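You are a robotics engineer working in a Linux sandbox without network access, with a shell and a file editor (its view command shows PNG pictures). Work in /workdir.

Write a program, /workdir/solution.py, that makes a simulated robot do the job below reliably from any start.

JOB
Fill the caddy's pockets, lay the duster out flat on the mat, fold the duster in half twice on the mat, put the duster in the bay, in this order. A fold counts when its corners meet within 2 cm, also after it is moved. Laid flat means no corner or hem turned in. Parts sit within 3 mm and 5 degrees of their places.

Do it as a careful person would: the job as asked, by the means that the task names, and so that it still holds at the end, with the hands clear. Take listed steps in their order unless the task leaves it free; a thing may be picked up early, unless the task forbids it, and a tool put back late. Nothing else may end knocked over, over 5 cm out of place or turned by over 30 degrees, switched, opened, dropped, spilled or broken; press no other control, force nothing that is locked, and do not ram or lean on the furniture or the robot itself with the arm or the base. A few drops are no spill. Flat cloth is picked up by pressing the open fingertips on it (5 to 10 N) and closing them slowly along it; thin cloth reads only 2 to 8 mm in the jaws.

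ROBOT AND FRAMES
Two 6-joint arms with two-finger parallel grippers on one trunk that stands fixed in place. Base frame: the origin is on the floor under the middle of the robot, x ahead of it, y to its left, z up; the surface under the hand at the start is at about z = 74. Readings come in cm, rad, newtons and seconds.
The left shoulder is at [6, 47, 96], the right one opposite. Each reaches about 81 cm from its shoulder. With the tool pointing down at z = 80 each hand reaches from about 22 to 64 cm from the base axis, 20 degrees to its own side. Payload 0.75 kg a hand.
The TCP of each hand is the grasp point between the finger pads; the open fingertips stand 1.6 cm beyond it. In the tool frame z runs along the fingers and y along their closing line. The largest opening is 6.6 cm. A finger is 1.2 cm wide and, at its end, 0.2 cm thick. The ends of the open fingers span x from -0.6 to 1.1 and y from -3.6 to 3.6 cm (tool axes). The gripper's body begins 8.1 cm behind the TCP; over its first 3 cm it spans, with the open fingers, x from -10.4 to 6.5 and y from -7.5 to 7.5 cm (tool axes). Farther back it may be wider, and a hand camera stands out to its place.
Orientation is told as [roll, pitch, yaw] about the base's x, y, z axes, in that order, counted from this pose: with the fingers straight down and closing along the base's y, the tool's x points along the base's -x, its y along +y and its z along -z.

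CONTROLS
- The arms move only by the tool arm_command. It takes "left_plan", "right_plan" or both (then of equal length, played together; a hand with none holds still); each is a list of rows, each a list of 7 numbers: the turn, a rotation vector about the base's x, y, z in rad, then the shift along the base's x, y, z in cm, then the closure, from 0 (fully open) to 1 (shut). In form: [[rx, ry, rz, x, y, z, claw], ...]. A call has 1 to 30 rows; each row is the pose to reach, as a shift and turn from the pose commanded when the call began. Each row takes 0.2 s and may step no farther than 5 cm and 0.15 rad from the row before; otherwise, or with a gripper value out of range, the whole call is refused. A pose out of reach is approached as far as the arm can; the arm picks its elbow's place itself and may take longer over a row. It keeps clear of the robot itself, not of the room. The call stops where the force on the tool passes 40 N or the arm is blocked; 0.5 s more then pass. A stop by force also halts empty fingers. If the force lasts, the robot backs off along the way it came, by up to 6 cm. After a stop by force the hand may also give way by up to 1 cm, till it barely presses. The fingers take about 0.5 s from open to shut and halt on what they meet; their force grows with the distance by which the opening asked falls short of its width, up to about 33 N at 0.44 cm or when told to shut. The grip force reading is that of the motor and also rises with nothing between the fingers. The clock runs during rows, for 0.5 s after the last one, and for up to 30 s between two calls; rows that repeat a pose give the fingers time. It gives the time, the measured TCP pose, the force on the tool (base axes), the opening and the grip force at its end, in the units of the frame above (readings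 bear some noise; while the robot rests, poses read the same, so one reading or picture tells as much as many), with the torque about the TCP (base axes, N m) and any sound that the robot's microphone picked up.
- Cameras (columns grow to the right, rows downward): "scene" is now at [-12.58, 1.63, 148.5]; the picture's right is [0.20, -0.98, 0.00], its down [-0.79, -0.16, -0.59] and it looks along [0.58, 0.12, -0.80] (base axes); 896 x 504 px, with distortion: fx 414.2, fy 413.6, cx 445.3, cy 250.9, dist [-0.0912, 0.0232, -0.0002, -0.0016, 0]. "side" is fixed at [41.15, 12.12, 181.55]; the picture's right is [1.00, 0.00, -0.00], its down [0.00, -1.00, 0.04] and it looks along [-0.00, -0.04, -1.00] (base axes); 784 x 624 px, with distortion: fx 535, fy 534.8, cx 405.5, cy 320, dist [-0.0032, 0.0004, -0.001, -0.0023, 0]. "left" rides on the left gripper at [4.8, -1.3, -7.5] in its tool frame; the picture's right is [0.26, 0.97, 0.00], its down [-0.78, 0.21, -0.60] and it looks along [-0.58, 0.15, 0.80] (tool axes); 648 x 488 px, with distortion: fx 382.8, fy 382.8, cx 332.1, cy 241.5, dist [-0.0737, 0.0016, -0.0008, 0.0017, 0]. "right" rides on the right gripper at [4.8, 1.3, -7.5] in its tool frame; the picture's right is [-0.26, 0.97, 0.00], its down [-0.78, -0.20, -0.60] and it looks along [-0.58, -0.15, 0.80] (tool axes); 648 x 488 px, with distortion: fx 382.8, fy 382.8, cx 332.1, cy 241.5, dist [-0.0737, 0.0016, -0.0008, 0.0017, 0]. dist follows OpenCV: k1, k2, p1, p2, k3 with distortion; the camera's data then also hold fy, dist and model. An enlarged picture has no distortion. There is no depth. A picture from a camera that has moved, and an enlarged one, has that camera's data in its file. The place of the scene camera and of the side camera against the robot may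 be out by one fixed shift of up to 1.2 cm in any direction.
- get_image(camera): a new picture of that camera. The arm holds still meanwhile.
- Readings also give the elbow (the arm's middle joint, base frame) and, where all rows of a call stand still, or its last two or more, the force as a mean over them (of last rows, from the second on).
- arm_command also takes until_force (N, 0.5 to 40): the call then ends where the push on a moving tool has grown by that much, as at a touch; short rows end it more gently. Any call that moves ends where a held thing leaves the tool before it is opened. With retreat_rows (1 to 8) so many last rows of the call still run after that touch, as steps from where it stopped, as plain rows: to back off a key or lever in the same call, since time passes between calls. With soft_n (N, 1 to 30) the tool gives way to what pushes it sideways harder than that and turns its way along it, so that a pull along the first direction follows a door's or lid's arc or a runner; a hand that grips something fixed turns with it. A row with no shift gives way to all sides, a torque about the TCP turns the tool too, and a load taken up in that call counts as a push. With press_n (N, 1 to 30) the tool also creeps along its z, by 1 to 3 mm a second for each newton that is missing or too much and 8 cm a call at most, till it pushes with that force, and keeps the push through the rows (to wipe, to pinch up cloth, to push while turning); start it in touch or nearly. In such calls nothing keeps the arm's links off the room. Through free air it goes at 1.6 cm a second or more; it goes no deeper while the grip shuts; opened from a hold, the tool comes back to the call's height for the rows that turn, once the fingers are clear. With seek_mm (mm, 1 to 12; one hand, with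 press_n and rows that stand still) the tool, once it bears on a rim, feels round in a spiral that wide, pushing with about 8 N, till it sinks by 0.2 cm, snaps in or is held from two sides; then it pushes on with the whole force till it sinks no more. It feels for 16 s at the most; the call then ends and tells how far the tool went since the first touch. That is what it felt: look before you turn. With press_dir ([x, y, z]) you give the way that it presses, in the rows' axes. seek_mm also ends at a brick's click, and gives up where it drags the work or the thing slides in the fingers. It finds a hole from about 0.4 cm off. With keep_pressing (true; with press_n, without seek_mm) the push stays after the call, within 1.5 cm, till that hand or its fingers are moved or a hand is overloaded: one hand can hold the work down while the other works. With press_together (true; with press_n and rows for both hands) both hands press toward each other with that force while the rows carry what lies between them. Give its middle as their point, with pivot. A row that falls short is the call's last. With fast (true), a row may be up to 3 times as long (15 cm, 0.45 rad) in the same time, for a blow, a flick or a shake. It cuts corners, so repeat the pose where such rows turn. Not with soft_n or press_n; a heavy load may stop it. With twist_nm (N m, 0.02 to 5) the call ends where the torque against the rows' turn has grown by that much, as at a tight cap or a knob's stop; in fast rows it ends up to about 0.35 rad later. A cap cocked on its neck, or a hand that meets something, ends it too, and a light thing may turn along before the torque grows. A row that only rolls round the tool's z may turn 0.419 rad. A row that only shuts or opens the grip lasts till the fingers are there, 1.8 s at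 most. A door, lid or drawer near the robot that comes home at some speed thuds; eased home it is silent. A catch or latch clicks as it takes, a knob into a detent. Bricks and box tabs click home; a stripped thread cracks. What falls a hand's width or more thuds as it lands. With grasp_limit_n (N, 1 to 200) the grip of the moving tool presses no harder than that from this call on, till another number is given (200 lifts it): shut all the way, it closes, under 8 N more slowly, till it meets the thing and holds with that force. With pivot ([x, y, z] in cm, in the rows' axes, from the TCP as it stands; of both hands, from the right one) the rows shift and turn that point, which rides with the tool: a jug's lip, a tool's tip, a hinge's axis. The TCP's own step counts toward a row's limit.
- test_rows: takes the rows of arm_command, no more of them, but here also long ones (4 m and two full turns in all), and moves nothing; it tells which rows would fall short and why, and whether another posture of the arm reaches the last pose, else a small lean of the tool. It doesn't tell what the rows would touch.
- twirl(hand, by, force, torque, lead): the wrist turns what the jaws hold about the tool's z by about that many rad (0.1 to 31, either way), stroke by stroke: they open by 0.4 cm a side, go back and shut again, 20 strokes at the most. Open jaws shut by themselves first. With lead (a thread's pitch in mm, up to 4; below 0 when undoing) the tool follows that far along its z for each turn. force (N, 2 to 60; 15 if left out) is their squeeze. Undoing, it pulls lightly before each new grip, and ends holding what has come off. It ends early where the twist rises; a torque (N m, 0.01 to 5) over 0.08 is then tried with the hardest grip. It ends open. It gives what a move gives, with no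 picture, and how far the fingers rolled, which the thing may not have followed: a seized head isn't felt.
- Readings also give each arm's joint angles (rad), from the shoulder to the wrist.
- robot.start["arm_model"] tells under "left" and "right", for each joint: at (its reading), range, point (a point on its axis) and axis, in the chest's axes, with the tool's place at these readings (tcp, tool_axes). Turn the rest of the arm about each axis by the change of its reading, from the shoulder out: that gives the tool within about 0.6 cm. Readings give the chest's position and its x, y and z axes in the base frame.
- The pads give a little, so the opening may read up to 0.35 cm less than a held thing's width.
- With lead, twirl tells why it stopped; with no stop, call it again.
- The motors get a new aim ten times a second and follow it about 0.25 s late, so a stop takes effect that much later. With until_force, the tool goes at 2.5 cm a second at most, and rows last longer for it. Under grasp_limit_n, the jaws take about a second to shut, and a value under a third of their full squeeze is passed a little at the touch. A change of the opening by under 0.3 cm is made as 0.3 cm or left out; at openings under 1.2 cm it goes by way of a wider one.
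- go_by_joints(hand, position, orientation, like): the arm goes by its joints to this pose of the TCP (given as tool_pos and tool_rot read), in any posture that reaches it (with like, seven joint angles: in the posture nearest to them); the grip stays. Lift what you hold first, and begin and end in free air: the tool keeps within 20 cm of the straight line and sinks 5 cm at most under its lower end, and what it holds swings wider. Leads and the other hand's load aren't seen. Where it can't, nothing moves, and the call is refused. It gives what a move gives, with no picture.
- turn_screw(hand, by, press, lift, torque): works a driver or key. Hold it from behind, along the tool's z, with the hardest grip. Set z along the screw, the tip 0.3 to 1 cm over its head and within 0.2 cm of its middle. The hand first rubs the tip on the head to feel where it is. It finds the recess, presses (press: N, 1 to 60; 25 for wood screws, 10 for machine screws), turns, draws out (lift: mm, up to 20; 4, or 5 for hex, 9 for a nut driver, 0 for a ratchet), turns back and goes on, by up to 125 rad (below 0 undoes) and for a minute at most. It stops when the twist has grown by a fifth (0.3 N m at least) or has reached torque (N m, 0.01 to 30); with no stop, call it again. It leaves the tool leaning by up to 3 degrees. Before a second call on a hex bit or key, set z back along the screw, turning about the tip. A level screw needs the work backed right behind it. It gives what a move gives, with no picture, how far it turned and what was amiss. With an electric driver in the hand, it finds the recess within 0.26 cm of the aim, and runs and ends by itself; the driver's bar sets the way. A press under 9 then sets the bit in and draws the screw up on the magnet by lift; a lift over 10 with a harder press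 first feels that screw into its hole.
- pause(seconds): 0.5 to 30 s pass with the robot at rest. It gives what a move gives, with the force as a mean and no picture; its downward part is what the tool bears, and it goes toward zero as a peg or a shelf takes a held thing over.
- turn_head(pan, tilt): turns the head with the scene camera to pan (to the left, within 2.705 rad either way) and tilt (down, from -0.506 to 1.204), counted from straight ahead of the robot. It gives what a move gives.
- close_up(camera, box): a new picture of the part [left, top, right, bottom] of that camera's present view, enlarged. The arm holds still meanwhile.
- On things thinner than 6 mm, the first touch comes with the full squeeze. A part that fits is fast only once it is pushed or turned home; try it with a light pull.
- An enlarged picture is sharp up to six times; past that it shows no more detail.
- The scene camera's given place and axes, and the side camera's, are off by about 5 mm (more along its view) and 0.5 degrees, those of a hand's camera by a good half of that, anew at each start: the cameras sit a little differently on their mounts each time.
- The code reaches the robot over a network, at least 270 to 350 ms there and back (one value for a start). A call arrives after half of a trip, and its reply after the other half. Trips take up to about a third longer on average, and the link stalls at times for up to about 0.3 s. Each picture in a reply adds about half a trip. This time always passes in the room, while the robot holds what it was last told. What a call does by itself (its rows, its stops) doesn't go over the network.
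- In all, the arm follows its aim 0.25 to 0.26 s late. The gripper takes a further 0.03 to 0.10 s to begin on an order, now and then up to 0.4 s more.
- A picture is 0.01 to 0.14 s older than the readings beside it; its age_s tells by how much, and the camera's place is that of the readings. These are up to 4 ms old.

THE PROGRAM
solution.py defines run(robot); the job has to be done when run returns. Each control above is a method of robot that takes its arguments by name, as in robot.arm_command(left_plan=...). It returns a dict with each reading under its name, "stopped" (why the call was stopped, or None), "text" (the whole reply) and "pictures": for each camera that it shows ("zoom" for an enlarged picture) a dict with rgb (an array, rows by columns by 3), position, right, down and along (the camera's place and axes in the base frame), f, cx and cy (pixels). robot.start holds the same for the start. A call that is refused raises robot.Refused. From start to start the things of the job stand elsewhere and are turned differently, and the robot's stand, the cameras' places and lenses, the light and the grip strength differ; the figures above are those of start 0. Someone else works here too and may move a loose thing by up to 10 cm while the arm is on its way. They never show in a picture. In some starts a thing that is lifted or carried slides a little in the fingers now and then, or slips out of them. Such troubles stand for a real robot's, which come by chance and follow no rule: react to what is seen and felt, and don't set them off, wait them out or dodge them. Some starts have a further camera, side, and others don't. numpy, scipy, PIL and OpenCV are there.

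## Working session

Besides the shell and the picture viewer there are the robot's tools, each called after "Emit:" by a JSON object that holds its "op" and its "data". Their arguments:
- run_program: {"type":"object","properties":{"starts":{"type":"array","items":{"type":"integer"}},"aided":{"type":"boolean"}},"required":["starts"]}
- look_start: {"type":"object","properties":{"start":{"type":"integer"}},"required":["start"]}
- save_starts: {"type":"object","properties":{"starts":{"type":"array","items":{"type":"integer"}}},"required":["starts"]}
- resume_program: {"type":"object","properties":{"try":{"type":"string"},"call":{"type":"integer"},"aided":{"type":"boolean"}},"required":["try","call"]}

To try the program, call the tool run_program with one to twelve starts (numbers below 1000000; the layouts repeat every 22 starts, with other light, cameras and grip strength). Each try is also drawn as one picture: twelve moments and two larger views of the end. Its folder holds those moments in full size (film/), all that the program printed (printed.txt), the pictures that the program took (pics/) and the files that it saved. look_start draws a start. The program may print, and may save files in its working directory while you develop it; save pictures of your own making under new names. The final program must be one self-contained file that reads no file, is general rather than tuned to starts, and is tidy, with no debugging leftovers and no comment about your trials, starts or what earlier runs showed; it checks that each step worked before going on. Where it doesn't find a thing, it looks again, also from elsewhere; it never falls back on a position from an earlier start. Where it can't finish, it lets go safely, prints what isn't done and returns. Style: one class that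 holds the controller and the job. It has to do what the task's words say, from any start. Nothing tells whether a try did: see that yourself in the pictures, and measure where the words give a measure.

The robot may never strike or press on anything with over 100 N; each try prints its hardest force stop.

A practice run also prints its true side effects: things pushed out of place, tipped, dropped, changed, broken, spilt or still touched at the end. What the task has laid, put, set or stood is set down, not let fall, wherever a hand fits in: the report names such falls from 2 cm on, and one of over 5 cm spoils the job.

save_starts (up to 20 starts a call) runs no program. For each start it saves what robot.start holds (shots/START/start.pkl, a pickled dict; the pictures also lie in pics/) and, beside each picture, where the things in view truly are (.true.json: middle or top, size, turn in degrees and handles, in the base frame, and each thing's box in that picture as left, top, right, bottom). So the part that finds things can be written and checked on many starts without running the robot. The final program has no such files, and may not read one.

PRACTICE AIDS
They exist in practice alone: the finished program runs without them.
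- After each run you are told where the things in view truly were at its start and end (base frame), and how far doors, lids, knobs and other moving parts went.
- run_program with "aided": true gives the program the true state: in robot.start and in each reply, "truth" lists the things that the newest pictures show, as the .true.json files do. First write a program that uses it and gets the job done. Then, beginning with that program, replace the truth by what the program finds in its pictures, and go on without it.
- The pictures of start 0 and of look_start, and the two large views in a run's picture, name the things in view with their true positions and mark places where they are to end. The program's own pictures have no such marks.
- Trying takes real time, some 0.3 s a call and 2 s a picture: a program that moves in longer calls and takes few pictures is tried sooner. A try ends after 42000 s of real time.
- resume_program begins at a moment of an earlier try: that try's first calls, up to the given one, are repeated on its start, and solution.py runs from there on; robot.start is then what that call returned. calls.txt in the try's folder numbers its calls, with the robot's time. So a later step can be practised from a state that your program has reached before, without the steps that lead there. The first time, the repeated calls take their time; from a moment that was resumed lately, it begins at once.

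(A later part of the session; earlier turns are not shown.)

View /workdir/v/s.png

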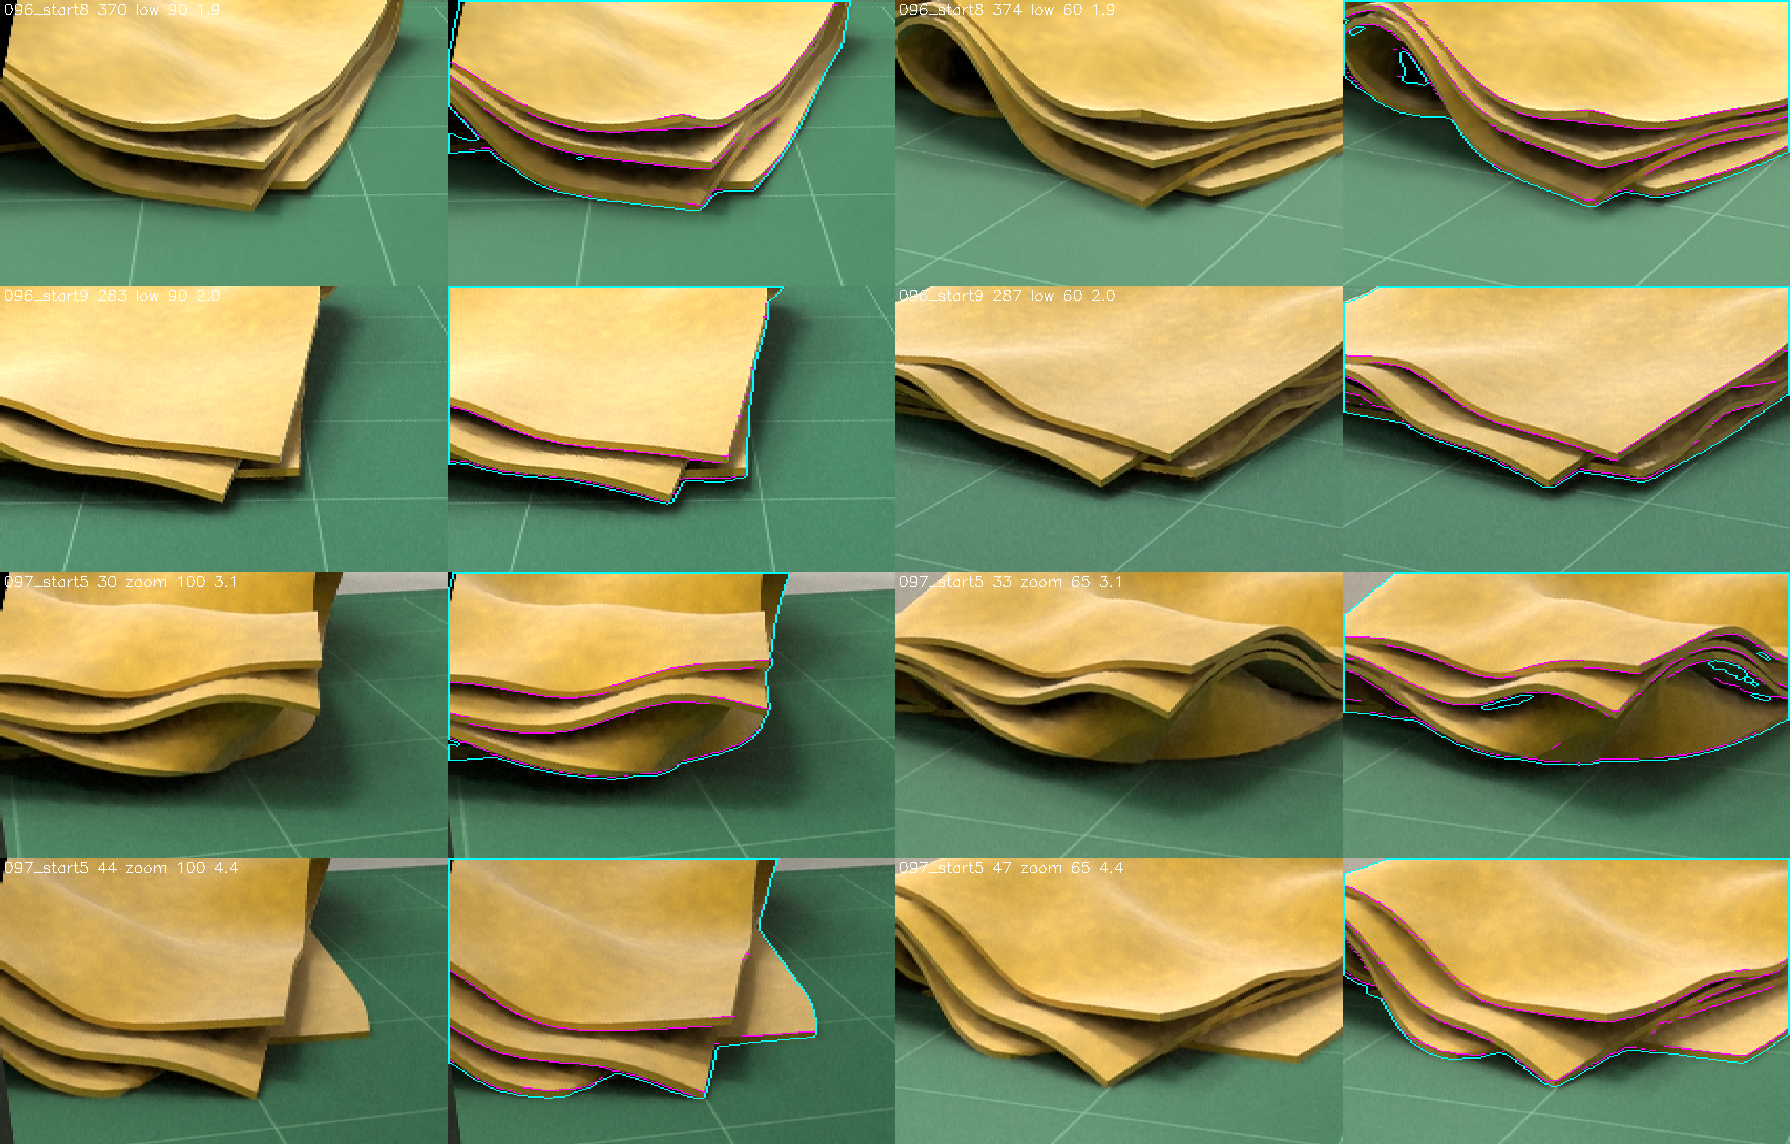

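```bash
cd /workdir; wc -l src/*.py dev/job.py; cat src/f_duster.py
```

```text
   398 src/a_geom.py
   207 src/b_cloth.py
   324 src/c_parts.py
   214 src/d_ctrl.py
   319 src/e_caddy.py
   604 src/f_duster.py
  2066 dev/job.py
  4132 total

    # ------------------------------------------------------------ handling cloth

    def tip(self, hand):
        place, axes = self.pose(hand)
        return place + tip_offset(axes)

    def is_clear(self, place, axes, gap):
        """Whether the gripper keeps off the table, the robot's deck and the back of the bench."""
        points = body(place, axes, gap)
        x, height = points[:, 0], points[:, 2] - TABLE
        base = min(norm(points[:, :2] - arm.shoulder[:2]).min() for arm in self.arms.values())
        return not (np.any(height[16:] < 0.7) or np.any((x < 18.3) & (height < 9.5)) or base < 11.8
                    or np.any((x > self.mat.centre[0] + 22 + 0.3 * height) & (height < 28)))

    def stance(self, hand, spot, yaw, lean=0.0, gap=4.5, roll=0.0):
        """A pose with the fingertips at the spot, leaning as near to the given angle as can be."""
        blocks = [block for block in self.blocks() if block[2] > FLOOR]
        for tried in sorted(np.arange(-0.5, 0.78, 0.06), key=lambda angle: abs(angle - lean)):
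            pose = tip_pose(spot, tool_axes(yaw, tried, roll))
            if reaches(self.arms[hand], *pose) and self.is_clear(*pose, gap) and clearance(body(*pose, gap), blocks) > 0.8:
                return pose
        return None

    def reaching(self, hand, spot, height, axes, ahead=(1.0, 0.0)):
        """A pose with the fingertips at the spot. As far as need be, they tip ahead or away from the shoulder."""
        spot = at_height(spot, height)
        out = unit((spot - self.arms[hand].shoulder)[:2])
        twist = wrap(heading(out) - heading(-across(axes[:2, 1])))
        for short, (tip, tilt, share) in product(np.arange(0, 30, 1.5), WAYS_TO_REACH):
            tipped = turn(level(-tilt * across(out))) @ turn(level(-tip * across(ahead))) @ about_z(share * twist) @ axes
            pose = tip_pose(spot - level(short * out), tipped)
            if reaches(self.arms[hand], *pose) and self.is_clear(*pose, 0.0):
                return pose
        return self.goal(hand)

    def carry(self, paths, speed=14.0, **options):
        """Lead the fingertips through waypoints (spot, height, axes)."""
        return self.travel({hand: [self.reaching(hand, *point) for point in path] for hand, path in paths.items()},
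                           speed=speed, **options)

    def lay_down(self, paths, speed=14.0):
        """Carry the fingertips down through waypoints, making up on the way for how high they really are."""
        for points in zip(*paths.values()):
            poses = {hand: self.reaching(hand, *point) for hand, point in zip(paths, points)}
            self.travel({hand: [(place + (self.goal(hand)[0] - self.pose(hand)[0]) * UP, axes)]
                         for hand, (place, axes) in poses.items()}, speed=speed)

    def correct(self, poses, deeper=0.0):
        """Add what the tools lack of these poses to their command."""
        paths = {}
        for hand, (place, axes) in poses.items():
            now, goal = self.pose(hand), self.goal(hand)
            paths[hand] = [(goal[0] + place - now[0] - deeper * UP, axes @ now[1].T @ goal[1])]
        self.travel(paths, speed=6, rest=1)

    def come_down(self, poses, gap, clear=8.0):
        """Bring open fingers over these poses, and gently down into them."""
        paths = {}
        for hand, (place, axes) in poses.items():
            start = self.goal(hand)[0]
            paths[hand] = [(np.r_[start[:2], max(start[2], place[2] + clear)],), (place + clear * UP, axes, gap),
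                           (place + 1.5 * UP,)]
        self.travel(paths, rest=1)
        self.correct(poses, -0.6)
        self.correct(poses)

    def gather(self, slides, stride=0.65, lead=0, **options):
        """Shut the fingers slowly along the cloth, while each hand slides as given, so many rows ahead of them."""
        paths = {}
        for hand, slide in slides.items():
            place, gap = self.goal(hand)[0], self.gap[hand]
            steps = [gap] * (4 if options else 1) + list(np.arange(gap - stride, 1.58, -stride)) + [1.3, 0.55, 0.0]
            paths[hand] = [(place + slide * (1 - later / gap), None, step)
                           for step, later in zip(steps, steps[lead:] + [0.0] * lead)]
        if not self.travel(paths, **options):
            self.travel({hand: [(None, None, 0.0)] for hand in slides}, rest=2)

    def holds_cloth(self, hand):
        return self.opening(hand) > 0.08

    def take_up(self, hands):
        """Raise a pinch a little, and grip anew where the fingers have jammed short of full force."""
        low = {hand: self.pose(hand)[0] for hand in hands}
        self.travel({hand: [(self.goal(hand)[0] + 2.8 * UP,)] for hand in hands}, speed=8, rest=1)
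        for hand in hands:
            self.aim[hand][0][2] = self.reading(hand)[0][2] + 0.7
        for _ in range(3):
            weak = [hand for hand in hands if self.holds_cloth(hand) and self.state[hand + "_grasp_force"] < 12]
            if not weak:
                break
            self.travel({hand: [(low[hand] + 0.3 * UP,), (), (None, None, 1.3), (None, None, 0.0), self.goal(hand)]
                         for hand in weak}, rest=1)

    def pinch(self, poses, gap=4.5, inward=None):
        """Press the open fingertips on the cloth and pinch it up. True if every hand has it.

        Of two hands, each keeps its inner finger still, so that they don't pull against one another.
        A hand that comes up empty tries again, harder, and a little nearer to the inward point.
        """
        middle, empty = np.mean([place for place, _ in poses.values()], 0), dict(poses)
        for force in (4, 7, 9):
            self.come_down(empty, gap)
            self.gather({hand: level(axes[:, 1]) * (axes[:, 1] @ unit(level(middle - place))) * (gap / 2 - 0.1)
                         for hand, (place, axes) in empty.items()}, **pressing(force))
            self.take_up(empty)
            empty = {hand: (place if inward is None else place + level(unit(inward - place[:2])), axes)
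                     for hand, (place, axes) in empty.items() if not self.holds_cloth(hand)}
            if not empty:
                break
        return all(map(self.holds_cloth, poses))

    def straddle(self, poses, gap=5.0, clear=6.0):
        """Shut the fingers on what stands up between them, without pressing on the cloth below."""
        self.come_down(poses, gap, clear)
        self.gather({hand: 0.0 for hand in poses})
        self.take_up(poses)

    def lift_off(self, *hands):
        """Take hands that have been pressing straight up from where they have got to."""
        for hand in hands:
            self.aim[hand] = self.reading(hand)
        self.park(*hands)

    def draw_along(self, hand, spot, shift, floor=0.0):
        """Press the shut fingers on the cloth and draw it along as it lies. False if that is out of reach."""
        shoulder = self.arms[hand].shoulder[:2]
        farthest = max((spot, spot + shift), key=lambda point: norm(point - shoulder))
        pose = self.stance(hand, at_height(farthest, floor + 0.4), heading(farthest - shoulder), gap=0.0)
        if pose is None:
            return False
        self.come_down({hand: (pose[0] + level(spot - farthest), pose[1])}, 0.0, 5.0)
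        self.travel({hand: [(), (), (), (self.goal(hand)[0] + level(shift + 0.4 * unit(shift)),)]},
                    speed=7, rest=1, **pressing(3))
        self.lift_off(hand)
        return True

    def draw_right(self, shape, y):
        """Draw folded cloth to the right as it lies, till its middle is no farther left than this. Its new shape."""
        for _ in range(3):
            if shape is None or shape.centre[1] < y + 1.5:
                break
            spot = shape.corners[2:].mean(0) + 5 * across(toward(shape.yaw))
            any(self.draw_along(hand, spot, np.array([0, y - shape.centre[1]])) for hand in (RIGHT, LEFT))
            shape = self.see_shape()
        return shape

    def smooth_out(self, sweeps, further=0.0):
        """Set pinches down and open the fingers along the cloth, so that it lies flat again."""
        self.correct({hand: (self.pose(hand)[0] + (TABLE + 0.15 - self.tip(hand)[2]) * UP, self.pose(hand)[1])
                      for hand in sweeps}, 0.3)
        self.travel({hand: [(self.goal(hand)[0] + level(sweep), None, 4.5)] for hand, sweep in sweeps.items()}, rows=4, rest=1)
        if further:
            self.travel({hand: [(self.goal(hand)[0] + [0, further * SIDE[hand], 0],)] for hand in sweeps}, speed=6, rest=1)
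        self.park(*sweeps)

    def put_back(self, *hands):
        self.smooth_out({hand: np.zeros(2) for hand in hands})

    def let_go(self, hands, sweep):
        """Open the fingers and draw them out of a crease, tipping it over."""
        paths = {}
        for hand in hands:
            place = self.goal(hand)[0]
            paths[hand] = [(None, None, 2.0), (place + 1.3 * UP,), (place + np.r_[sweep, 1.8], None, 3.0),
                           (place + np.r_[1.2 * sweep, 7],)]
        self.travel(paths, speed=8)
        self.park(*hands)

    # ------------------------------------------------------------ opening the duster

    def see_duster(self):
        """The duster's outline and shape from an enlarged picture, looking round for it if need be."""
        bench, region = square(self.mat.centre, [25, 62]), square(self.work_centre(False), [25, 30])
        for _ in range(3):
            duster = find_duster(self.scene(at_height(region, 0.0)), bench)
            if duster and duster.whole:
                break
            duster = find_duster(self.scene(), bench)
            if duster:
                region = square(duster.centre, 27)
            else:
                self.park(*SIDE)
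        for hand, aside in product(SIDE, (10, 30)):
            if duster is None:
                view = self.look_down(hand, self.work_centre(False) + [0, aside * SIDE[hand]])
                duster = view and find_duster(view, bench)
        return duster

    def work_centre(self, on_mat=True):
        """The place for the open duster that both arms reach best: wholly on the mat, or anywhere near it."""
        room = np.full(2, MAT_HALF - CLOTH / 2 - 1.5) if on_mat else np.array([5.5, 14.0])
        return np.clip([43.5, 0.0], self.mat.centre - room, self.mat.centre + room)

    def pinch_near(self, hand, duster, tip, yaw, lean=0.0, within=1.5, room=0.95):
        """The best pinch at a tip of the outline, with both fingertips this far on the cloth, and its cost."""
        offsets = np.mgrid[-7:7.1:0.35, -7:7.1:0.35].reshape(2, -1).T
        middles = tip.spot + offsets[depth_in(duster.outline, tip.spot + offsets) > room + 0.3]
        parallax = np.clip(4 * tip.rough - 0.6, 0, 1.5) * unit(tip.spot - duster.view.place[:2])
        options = []
        for change in np.linspace(-within, within, 13):
            ends = square([0, 0], [0.6, 2.1], yaw + change)
            depth = depth_in(duster.outline, middles + np.vstack([ends, ends + parallax])[:, None]).min(0)
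            costs = norm(middles - tip.spot) + 6 * np.maximum(room - depth, 0)
            if len(costs):
                options.append((costs.min() + 3 * abs(change) / (1 + within), middles[costs.argmin()], yaw + change))
        for cost, middle, facing in sorted(options, key=lambda option: option[0]):
            pose = self.stance(hand, at_height(middle, 0.3), facing, lean)
            if pose:
                return Bag(pose=pose, cost=cost)
        return None

    def pinch_pair(self, duster, tips, **options):
        """Pinches for both hands at two tips, or None. They close along their line if there is room for it."""
        line = np.pi / 2 + wrap(heading(tips[LEFT].spot - tips[RIGHT].spot) - np.pi / 2)
        if abs(line - np.pi / 2) > 1.9:
            return None
        for facing, lean in ((False, 0.0), (True, 0.3), (True, 0.7)):
            grips = {hand: self.pinch_near(hand, duster, tips[hand], line - np.pi * ((hand == LEFT) if facing else 0.5),
                                           lean, **options) for hand in SIDE}
            if all(grips.values()):
                left, right = (grip.pose for grip in grips.values())
                if cdist(body(*left, 4.5), body(*right, 4.5)).min() > 3 and (facing or norm(left[0] - right[0]) > 21):
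                    return Bag(poses={LEFT: left, RIGHT: right}, facing=facing, costs=[grip.cost for grip in grips.values()])
        return None

    def hem_pinches(self, duster, shape):
        """Pinches on the near hem of a duster that is mostly open, just in from its corners, or None."""
        if duster.area < 0.76 * CLOTH ** 2 or shape.skew > 0.35 or shape.sides[1] < CLOTH - 3:
            return None
        tips = {}
        for hand, corner in ((LEFT, 1), (RIGHT, 2)):
            along = unit(shape.corners[3 - corner] - shape.corners[corner])
            axes = np.array([along, SIDE[hand] * across(along)])
            near = duster.outline[norm(duster.outline - shape.corners[corner]) < shape.blunt[corner] + 3]
            tips[hand] = Bag(spot=((near @ axes.T).min(0) + [3.3, 1.1]) @ axes, rough=0.0)
        return self.pinch_pair(duster, tips, within=0.4, room=0.3)

    def best_pair(self, duster, tips, whim):
        """The best two-handed pass that the arms can make, or None. With some whim it isn't always the same."""
        pairs = [(pair_merit(duster, a, b) + whim * self.dice.random(), a, b)
                 for a, b in permutations(tips, 2) if norm(a.spot - b.spot) > 14]
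        best = None
        for merit, a, b in sorted(pairs, key=lambda pair: -pair[0])[:24]:
            hold = self.pinch_pair(duster, {LEFT: a, RIGHT: b}) if best is None or merit > best.merit else None
            if hold:
                hold.merit = merit - 0.02 * sum(max(cost - 3.5, 0) for cost in hold.costs)
                hold.way = np.sign((duster.centre - a.spot) @ across(a.spot - b.spot))
                if best is None or hold.merit > best.merit:
                    best = hold
        return best

    def best_single(self, duster, tips):
        """The tip that is most likely a corner, as a hand and its pinch."""
        for tip in sorted(tips, key=lambda tip: -tip.odds - 0.02 * norm(tip.spot - duster.centre)):
            for hand in SIDE:
                grip = self.pinch_near(hand, duster, tip, heading(tip.spot - self.arms[hand].shoulder[:2]))
                if grip:
                    return hand, grip.pose
        return None

    def apart(self, hold, lines, roll=0.0):
        """Waypoints for both hands at the ends of level lines (centre, height, and heading if not along y)."""
        paths, lean = {hand: [] for hand in SIDE}, float(np.interp(hold.width, [12, 22], [0.75, 0.3]))
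        for (centre, height, *line), hand in product(lines, SIDE):
< truncated lines 275-324 >
...ing(start - self.arms[hand].shoulder[:2]))
        self.carry({hand: [(self.tip(hand), 15.0, pose[1]), ((self.tip(hand)[:2] + start) / 2, 36.0, axes),
                           (start, 36.0, axes)]}, speed=16)
        self.lay_down({hand: [(start + part * (end - start), height, axes)
                              for part, height in ((0.5, 19.0), (0.9, 4.5), (1.0, 1.5))]})
        self.smooth_out({hand: 1.5 * unit(end - start)})
        self.laid = [end, end]

    def bend_back(self, shape, corner):
        """Grip a corner that stands up by its faces and bend it the other way, so that it stays flat."""
        inward, options = bisector(shape, corner), []
        spot = shape.corners[corner] + 1.9 * inward
        for hand, side in product(SIDE, (1, -1)):
            yaw, shoulder = heading(side * across(inward)), self.arms[hand].shoulder[:2]
            pose, twist = self.stance(hand, at_height(spot, 0.45), yaw, gap=5.0), abs(wrap(yaw - heading(spot - shoulder)))
            if pose and twist < 2.2:
                options.append((twist + 3 * abs(pose[1][2, 0]) + 0.05 * norm(spot + 12 * inward - shoulder), hand, pose))
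        if not options:
            return False
        _, hand, pose = min(options, key=itemgetter(0))
        self.straddle({hand: pose})
        if not self.holds_cloth(hand):
            self.park(hand)
            return True
        for stroke in (((2, 6), (8, 6), (12, 2), (13, 0.7)), ((9, 5), (3, 4.5), (-0.5, 2), (-0.5, 0.8))):
            points = [(spot + reach * inward, height, pose[1]) for reach, height in stroke]
            self.carry({hand: points[:-1]}, speed=12)
            self.lay_down({hand: points[-1:]}, 6)
        self.let_go([hand], -1.5 * inward)
        return True

    def tug(self, shape):
        """Draw out a pleat that shortens one side of an otherwise open duster. False if there is none."""
        side = int(shape.sides.argmin())
        lack, ends = CLOTH - shape.sides[side], [side, (side + 1) % 4]
        if not 0.8 < lack < 5.5 or np.sort(shape.sides)[1] < CLOTH - 1.3 or shape.blunt.max() > 1.5:
            return False
        short, other = sorted(ends, key=lambda corner: norm(shape.corners[corner] - shape.corners[corner - 2]))
        spot = shape.corners[short] + 2.8 * bisector(shape, short)
        shift = (lack + 0.3) * unit(shape.corners[short] - shape.corners[other])
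        return self.draw_along(LEFT if spot[1] > 0 else RIGHT, spot, shift)

    def open_further(self, duster, passes):
        """One pass toward a flat duster, chosen by how it lies and by the passes before it. Its kind.

        A corner or hem that is tucked under stays so until the duster has been turned over.
        """
        shape, kinds = duster.shape, [kind for kind, _ in passes]
        corner = standing_corner(duster, shape)
        if corner is not None and "bend" not in kinds[-1:] and self.bend_back(shape, corner):
            return "bend"
        if "tug" not in kinds[-2:] and self.tug(shape):
            return "tug"
        circling = len(kinds) >= 9 and "rough" not in kinds[-9:]
        hold = None if circling or self.laid is None else self.hem_pinches(duster, shape)
        if hold:
            trailing = cdist(shape.corners, np.linspace(*self.laid, 20)).min(1) > 15
            spreads = [kind for kind in kinds if kind not in ("bend", "tug")]
            tucked = np.any(shape.blunt[trailing] > 1.15) and spreads[-1:] != ["turn"]
            turning = tucked or spreads[-2:] == ["hem", "hem"]
            self.spread(duster, hold, 1 if turning else -1, not turning)
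            return "turn" if turning else "hem"
        areas = [area for _, area in passes[-3:]]
        stuck = len(areas) == 3 and duster.area < min(areas[0] + 20, 0.7 * CLOTH ** 2) and "trail" not in kinds[-3:]
        tips = outline_tips(duster, self.laid)
        hold = None if stuck or self.laid is None else self.best_pair(duster, tips, 0.1 * min(kinds[-3:].count("rough"), 2))
        if hold:
            self.spread(duster, hold, hold.way, False)
            return "rough"
        single = self.best_single(duster, tips)
        if single:
            self.trail(duster, *single)
        return "trail"

    def draw_onto_mat(self, shape):
        """Draw the flat duster to its place by a spot near its leading hem, chosen so that it ends square."""
        rim = square([0, 0], CLOTH / 2 - 2.3)
        options = []
        for home in np.linspace(rim, np.roll(rim, -1, 0), 6, endpoint=False).reshape(-1, 2):
            arm = about_z(shape.yaw)[:2, :2] @ home
            shift = self.work_centre() + home - shape.centre - arm
            yaw = shape.yaw + across(arm) @ shift / (arm @ arm + 125 + norm(shift) * norm(arm) / 2)
            options.append((10 * abs(yaw) - 3 * unit(arm) @ unit(shift), shape.centre + arm, shift))
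        return any(self.draw_along(LEFT if spot[1] + shift[1] / 2 > 0 else RIGHT, spot, shift)
                   for _, spot, shift in sorted(options, key=itemgetter(0))[:6])

    def lay_flat(self):
        """Open the duster pass by pass till it lies flat on the mat. The pinches for its first fold, or None."""
        passes, draws = [], 0
        while self.time_spent() < 1:
            duster = self.see_duster()
            if duster is None:
                return None
            if is_flat(duster.shape):
                poses = self.first_fold_pinches(duster.shape)
                if poses:
                    return poses
                draws += 1
                if draws % 4 and self.draw_onto_mat(duster.shape):
                    continue
            passes.append((self.open_further(duster, passes), duster.area))
        return None

    def time_spent(self):
        return (time.monotonic() - self.began) / TIME_LIMIT

    # ------------------------------------------------------------ folding

    def is_on_mat(self, shape, over=0.5):
        return bool(np.abs((shape.corners - self.mat.centre) @ about_z(self.mat.yaw)[:2, :2]).max() < MAT_HALF + over)

    def first_fold_pinches(self, shape):
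        """Pinches at both ends of the flat duster's middle line, or None if it doesn't lie right."""
        if not self.is_on_mat(shape) or abs(shape.yaw) > 0.35:
            return None
        ends, yaws = middle_line(shape)
        poses = {hand: self.stance(hand, at_height(ends[hand] + 2.2 * toward(yaws[hand]), 0.3), yaws[hand], 0.3)
                 for hand in SIDE}
        return poses if all(poses.values()) else None

    def fold_lengthwise(self, poses):
        """Hang the duster from its middle line and lay it down with the crease toward the robot."""
        if not self.pinch(poses):
            self.put_back(*SIDE)
            return
        hold, end = Bag(facing=True), np.array([max(self.mat.centre[0] - 14, 34.0), self.work_centre()[1]])
        self.hang_between(hold, end + [19, 0], 15.5, speed=10, rest=3)
        self.lay_down(self.apart(hold, [(end + [back, 0], height)
                                        for back, height in ((14, 11.5), (8, 9.5), (1.5, 4.5), (0, 3.2), (0, 1.0))]), 10)
        self.let_go(SIDE, np.array([-3.5, 0]))
        self.laid = [end + [0, side * hold.width / 2] for side in (1, -1)]

    def grip_across(self, strip):
        """Take the strip by its middle. True if the hand has both its layers.

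        A pinch takes only the upper layer, except at the crease. So a ridge is raised there first;
        it runs across both layers, and the fingers then close on it at the strip's middle.
        """
        middle, crease = strip.corners.mean(0), strip.corners[1:3].mean(0) + 1.2 * toward(strip.yaw)
        crease = self.stance(RIGHT, at_height(crease, 0.3), strip.yaw, gap=WIDE_GAP)
        ridge = self.stance(RIGHT, at_height(middle, 0.45), strip.yaw)
        if not (crease and ridge and self.pinch({RIGHT: crease}, WIDE_GAP, middle)):
            self.park(RIGHT)
            return False
        self.travel({RIGHT: [(crease[0] + 4 * UP,), (crease[0] + 0.5 * UP,), (None, None, 2.0), (crease[0] + 6 * UP,)]}, speed=7)
        self.straddle({RIGHT: ridge}, 4.5, 5.0)
        if self.opening(RIGHT) < FOUR_PLIES:
            self.put_back(RIGHT)
            return False
        return True

    def lead(self, end, yaw, points, speed=10):
        """Lead a crease to the right, through points (distance before the end, height, roll)."""
        back = across(toward(yaw))
        self.lay_down({RIGHT: [(end + before * back, height, tool_axes(yaw, 0.0, roll), back)
                               for before, height, roll in points]}, speed)

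    def fold_across(self):
        """Hang the strip from its middle and lay it down with the new crease toward the caddy."""
        start, end = self.tip(RIGHT)[:2], np.maximum(self.mat.centre - [9.5, 12], [38, -18])
        self.carry({RIGHT: [(start, 11.0, self.goal(RIGHT)[1]), (end + [0, 22], 16.0, tool_axes(0.0), (0, 1))]}, speed=10, rest=3)
        self.lead(end, 0.0, ((19, 12.5, 0.18), (7, 8.5, 0.42), (1.5, 3.4, 0.6), (0, 1.2, 0.6)))
        self.let_go([RIGHT], np.array([0, -3.5]))
        self.laid = [end + [side * CLOTH / 4, 0] for side in (1, -1)]

    def see_shape(self):
        duster = self.see_duster()
        return duster and duster.shape

    def fold_strip(self, strip):
        """Bring the strip within the right hand's reach and fold it in half. False if it couldn't be gripped."""
        strip = self.draw_right(strip, -3.0)
        for _ in range(2):
            if not (strip and has_shape(strip, CLOTH / 2, CLOTH - 2.5, 4.0)):
                break
            if self.grip_across(strip):
                self.fold_across()
                return True
            strip = self.see_shape()
        return False

    def is_neat(self, packet):
        """Whether the packet's corners meet. As time runs short, a worse packet is better than none."""
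        return corner_gap(packet) < CORNER_GAP + 8 * max(self.time_spent() - 0.7, 0)

    def fold_twice(self):
        """Lay the duster flat and fold it, beginning anew where a fold goes wrong. The packet's shape, or None."""
        for poses in iter(self.lay_flat, None):
            self.fold_lengthwise(poses)
            strip = self.see_shape()
            if strip and is_strip(strip) and self.is_on_mat(strip) and self.fold_strip(strip):
                packet = self.see_shape()
                if self.is_neat(packet) and self.is_on_mat(packet, 1.5):
                    return packet
        return None

    # ------------------------------------------------------------ stowing

    def bay_centre(self):
        return placed(self.caddy, [BAY_MIDDLE, 0, 0])[:2]

    def scoop(self, packet):
        """Grip the packet at its last crease: one finger pins it while the other slides in. True with all layers."""
        gap, inward = 4.1, across(toward(packet.yaw))
        pose = self.stance(RIGHT, at_height(packet.corners[2:].mean(0) + 0.75 * inward, 0.4), packet.yaw, gap=gap, roll=0.05)
        if pose is None:
            return False
        self.come_down({RIGHT: pose}, gap, 5.0)
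        self.gather({RIGHT: level(gap / 2 * inward)}, 0.5, 1, **pressing(3))
        self.take_up([RIGHT])
        if self.opening(RIGHT) < FOUR_PLIES:
            self.lay_down({RIGHT: [(self.tip(RIGHT), 1.2, pose[1])]}, 6)
            self.let_go([RIGHT], -2.0 * inward)
            return False
        return True

    def lay_in_bay(self, packet):
        """Lead the packet low over the bench, so that its layers keep together, and into the bay."""
        yaw, start = heading(self.caddy[1][:, 0]), self.tip(RIGHT)[:2]
        end, back = self.bay_centre() + about_z(yaw)[:2, :2] @ [0.6, -5.7], across(toward(yaw))
        self.carry({RIGHT: [(start + [0.2 * (end[0] - start[0]), -3], 4.0, tool_axes(packet.yaw, 0.0, 0.3), back),
                            ([end[0], max(start[1] - 14, end[1] + 25)], 6.0, tool_axes(yaw, 0.0, 0.6), back)]}, speed=10)
        self.lay_down({RIGHT: [(end + before * back, height, tool_axes(yaw, 0.0, 0.6), back)
                               for before, height in ((20, 7.0), (8, 7.0), (2.5, 4.6), (0, 1.7))]}, 9)
        self.let_go([RIGHT], -2.0 * back)

    def see_in_bay(self):
        """The shape of the duster in the bay as the hand's camera shows it, or None."""
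        bay, yaw = self.bay_centre(), heading(self.caddy[1][:, 0])
        view = self.look_down(RIGHT, bay)
        duster = view and find_duster(view, square(bay + toward(yaw), BAY_HALF + 2, yaw), FLOOR + 0.4)
        return duster and duster.shape

    def settle_in_bay(self):
        """The packet's shape if it lies within the bay, else None. One that touches a wall is drawn off it first."""
        for over in (-0.2, 0.2, 0.5):
            packet = self.see_in_bay()
            if corner_gap(packet) == np.inf:
                break
            if (np.abs((packet.outline - self.bay_centre()) @ self.caddy[1][:2, :2]) - BAY_HALF).max() < over:
                return packet
            self.draw_along(RIGHT, packet.centre, self.bay_centre() - packet.centre, FLOOR)
        return None

    def stow(self, packet):
        """Put the packet in the bay. Its shape there, or None."""
        packet = self.draw_right(packet, 4.5)
        for _ in range(4):
            if corner_gap(packet) > 2 * CORNER_GAP and not self.is_neat(packet):
                break
            if self.locate_caddy() and self.scoop(packet):
                self.lay_in_bay(packet)
                return self.settle_in_bay()
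            packet = self.see_shape()
        return None

    # ------------------------------------------------------------ the whole job

    def prepare(self):
        """Level the scene camera and calibrate both arms on the mat."""
        self.park(LEFT, RIGHT)
        if not self.find_table():
            return False
        for hand in (RIGHT, LEFT):
            calibrated = self.calibrate(hand)
            self.park(hand)
            if not calibrated:
                return False
        return True

    def work(self):
        """Do the steps in their order. What is left undone, or None."""
        if not self.prepare():
            return "all of the job, as the mat wasn't seen well enough"
        if not self.fill_caddy():
            missing = ", ".join(part.name for part in PARTS if self.caddy is None or not self.is_seated(part))
            return f"filling the pockets ({missing}), and all the steps with the duster"
        for packet in iter(self.fold_twice, None):
            packet = self.stow(packet)
            if self.is_neat(packet):
                gap = corner_gap(packet)
                return f"a neat fold, as the corners seem to lie {gap:.1f} cm apart" if gap > CORNER_GAP else None
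        return "laying the duster flat, folding it twice and putting it in the bay"


def run(robot):
    job = CaddyJob(robot)
    undone_steps = job.work()
    job.park(LEFT, RIGHT)
    print(f"Not done: {undone_steps}." if undone_steps else "The job is done.")
```

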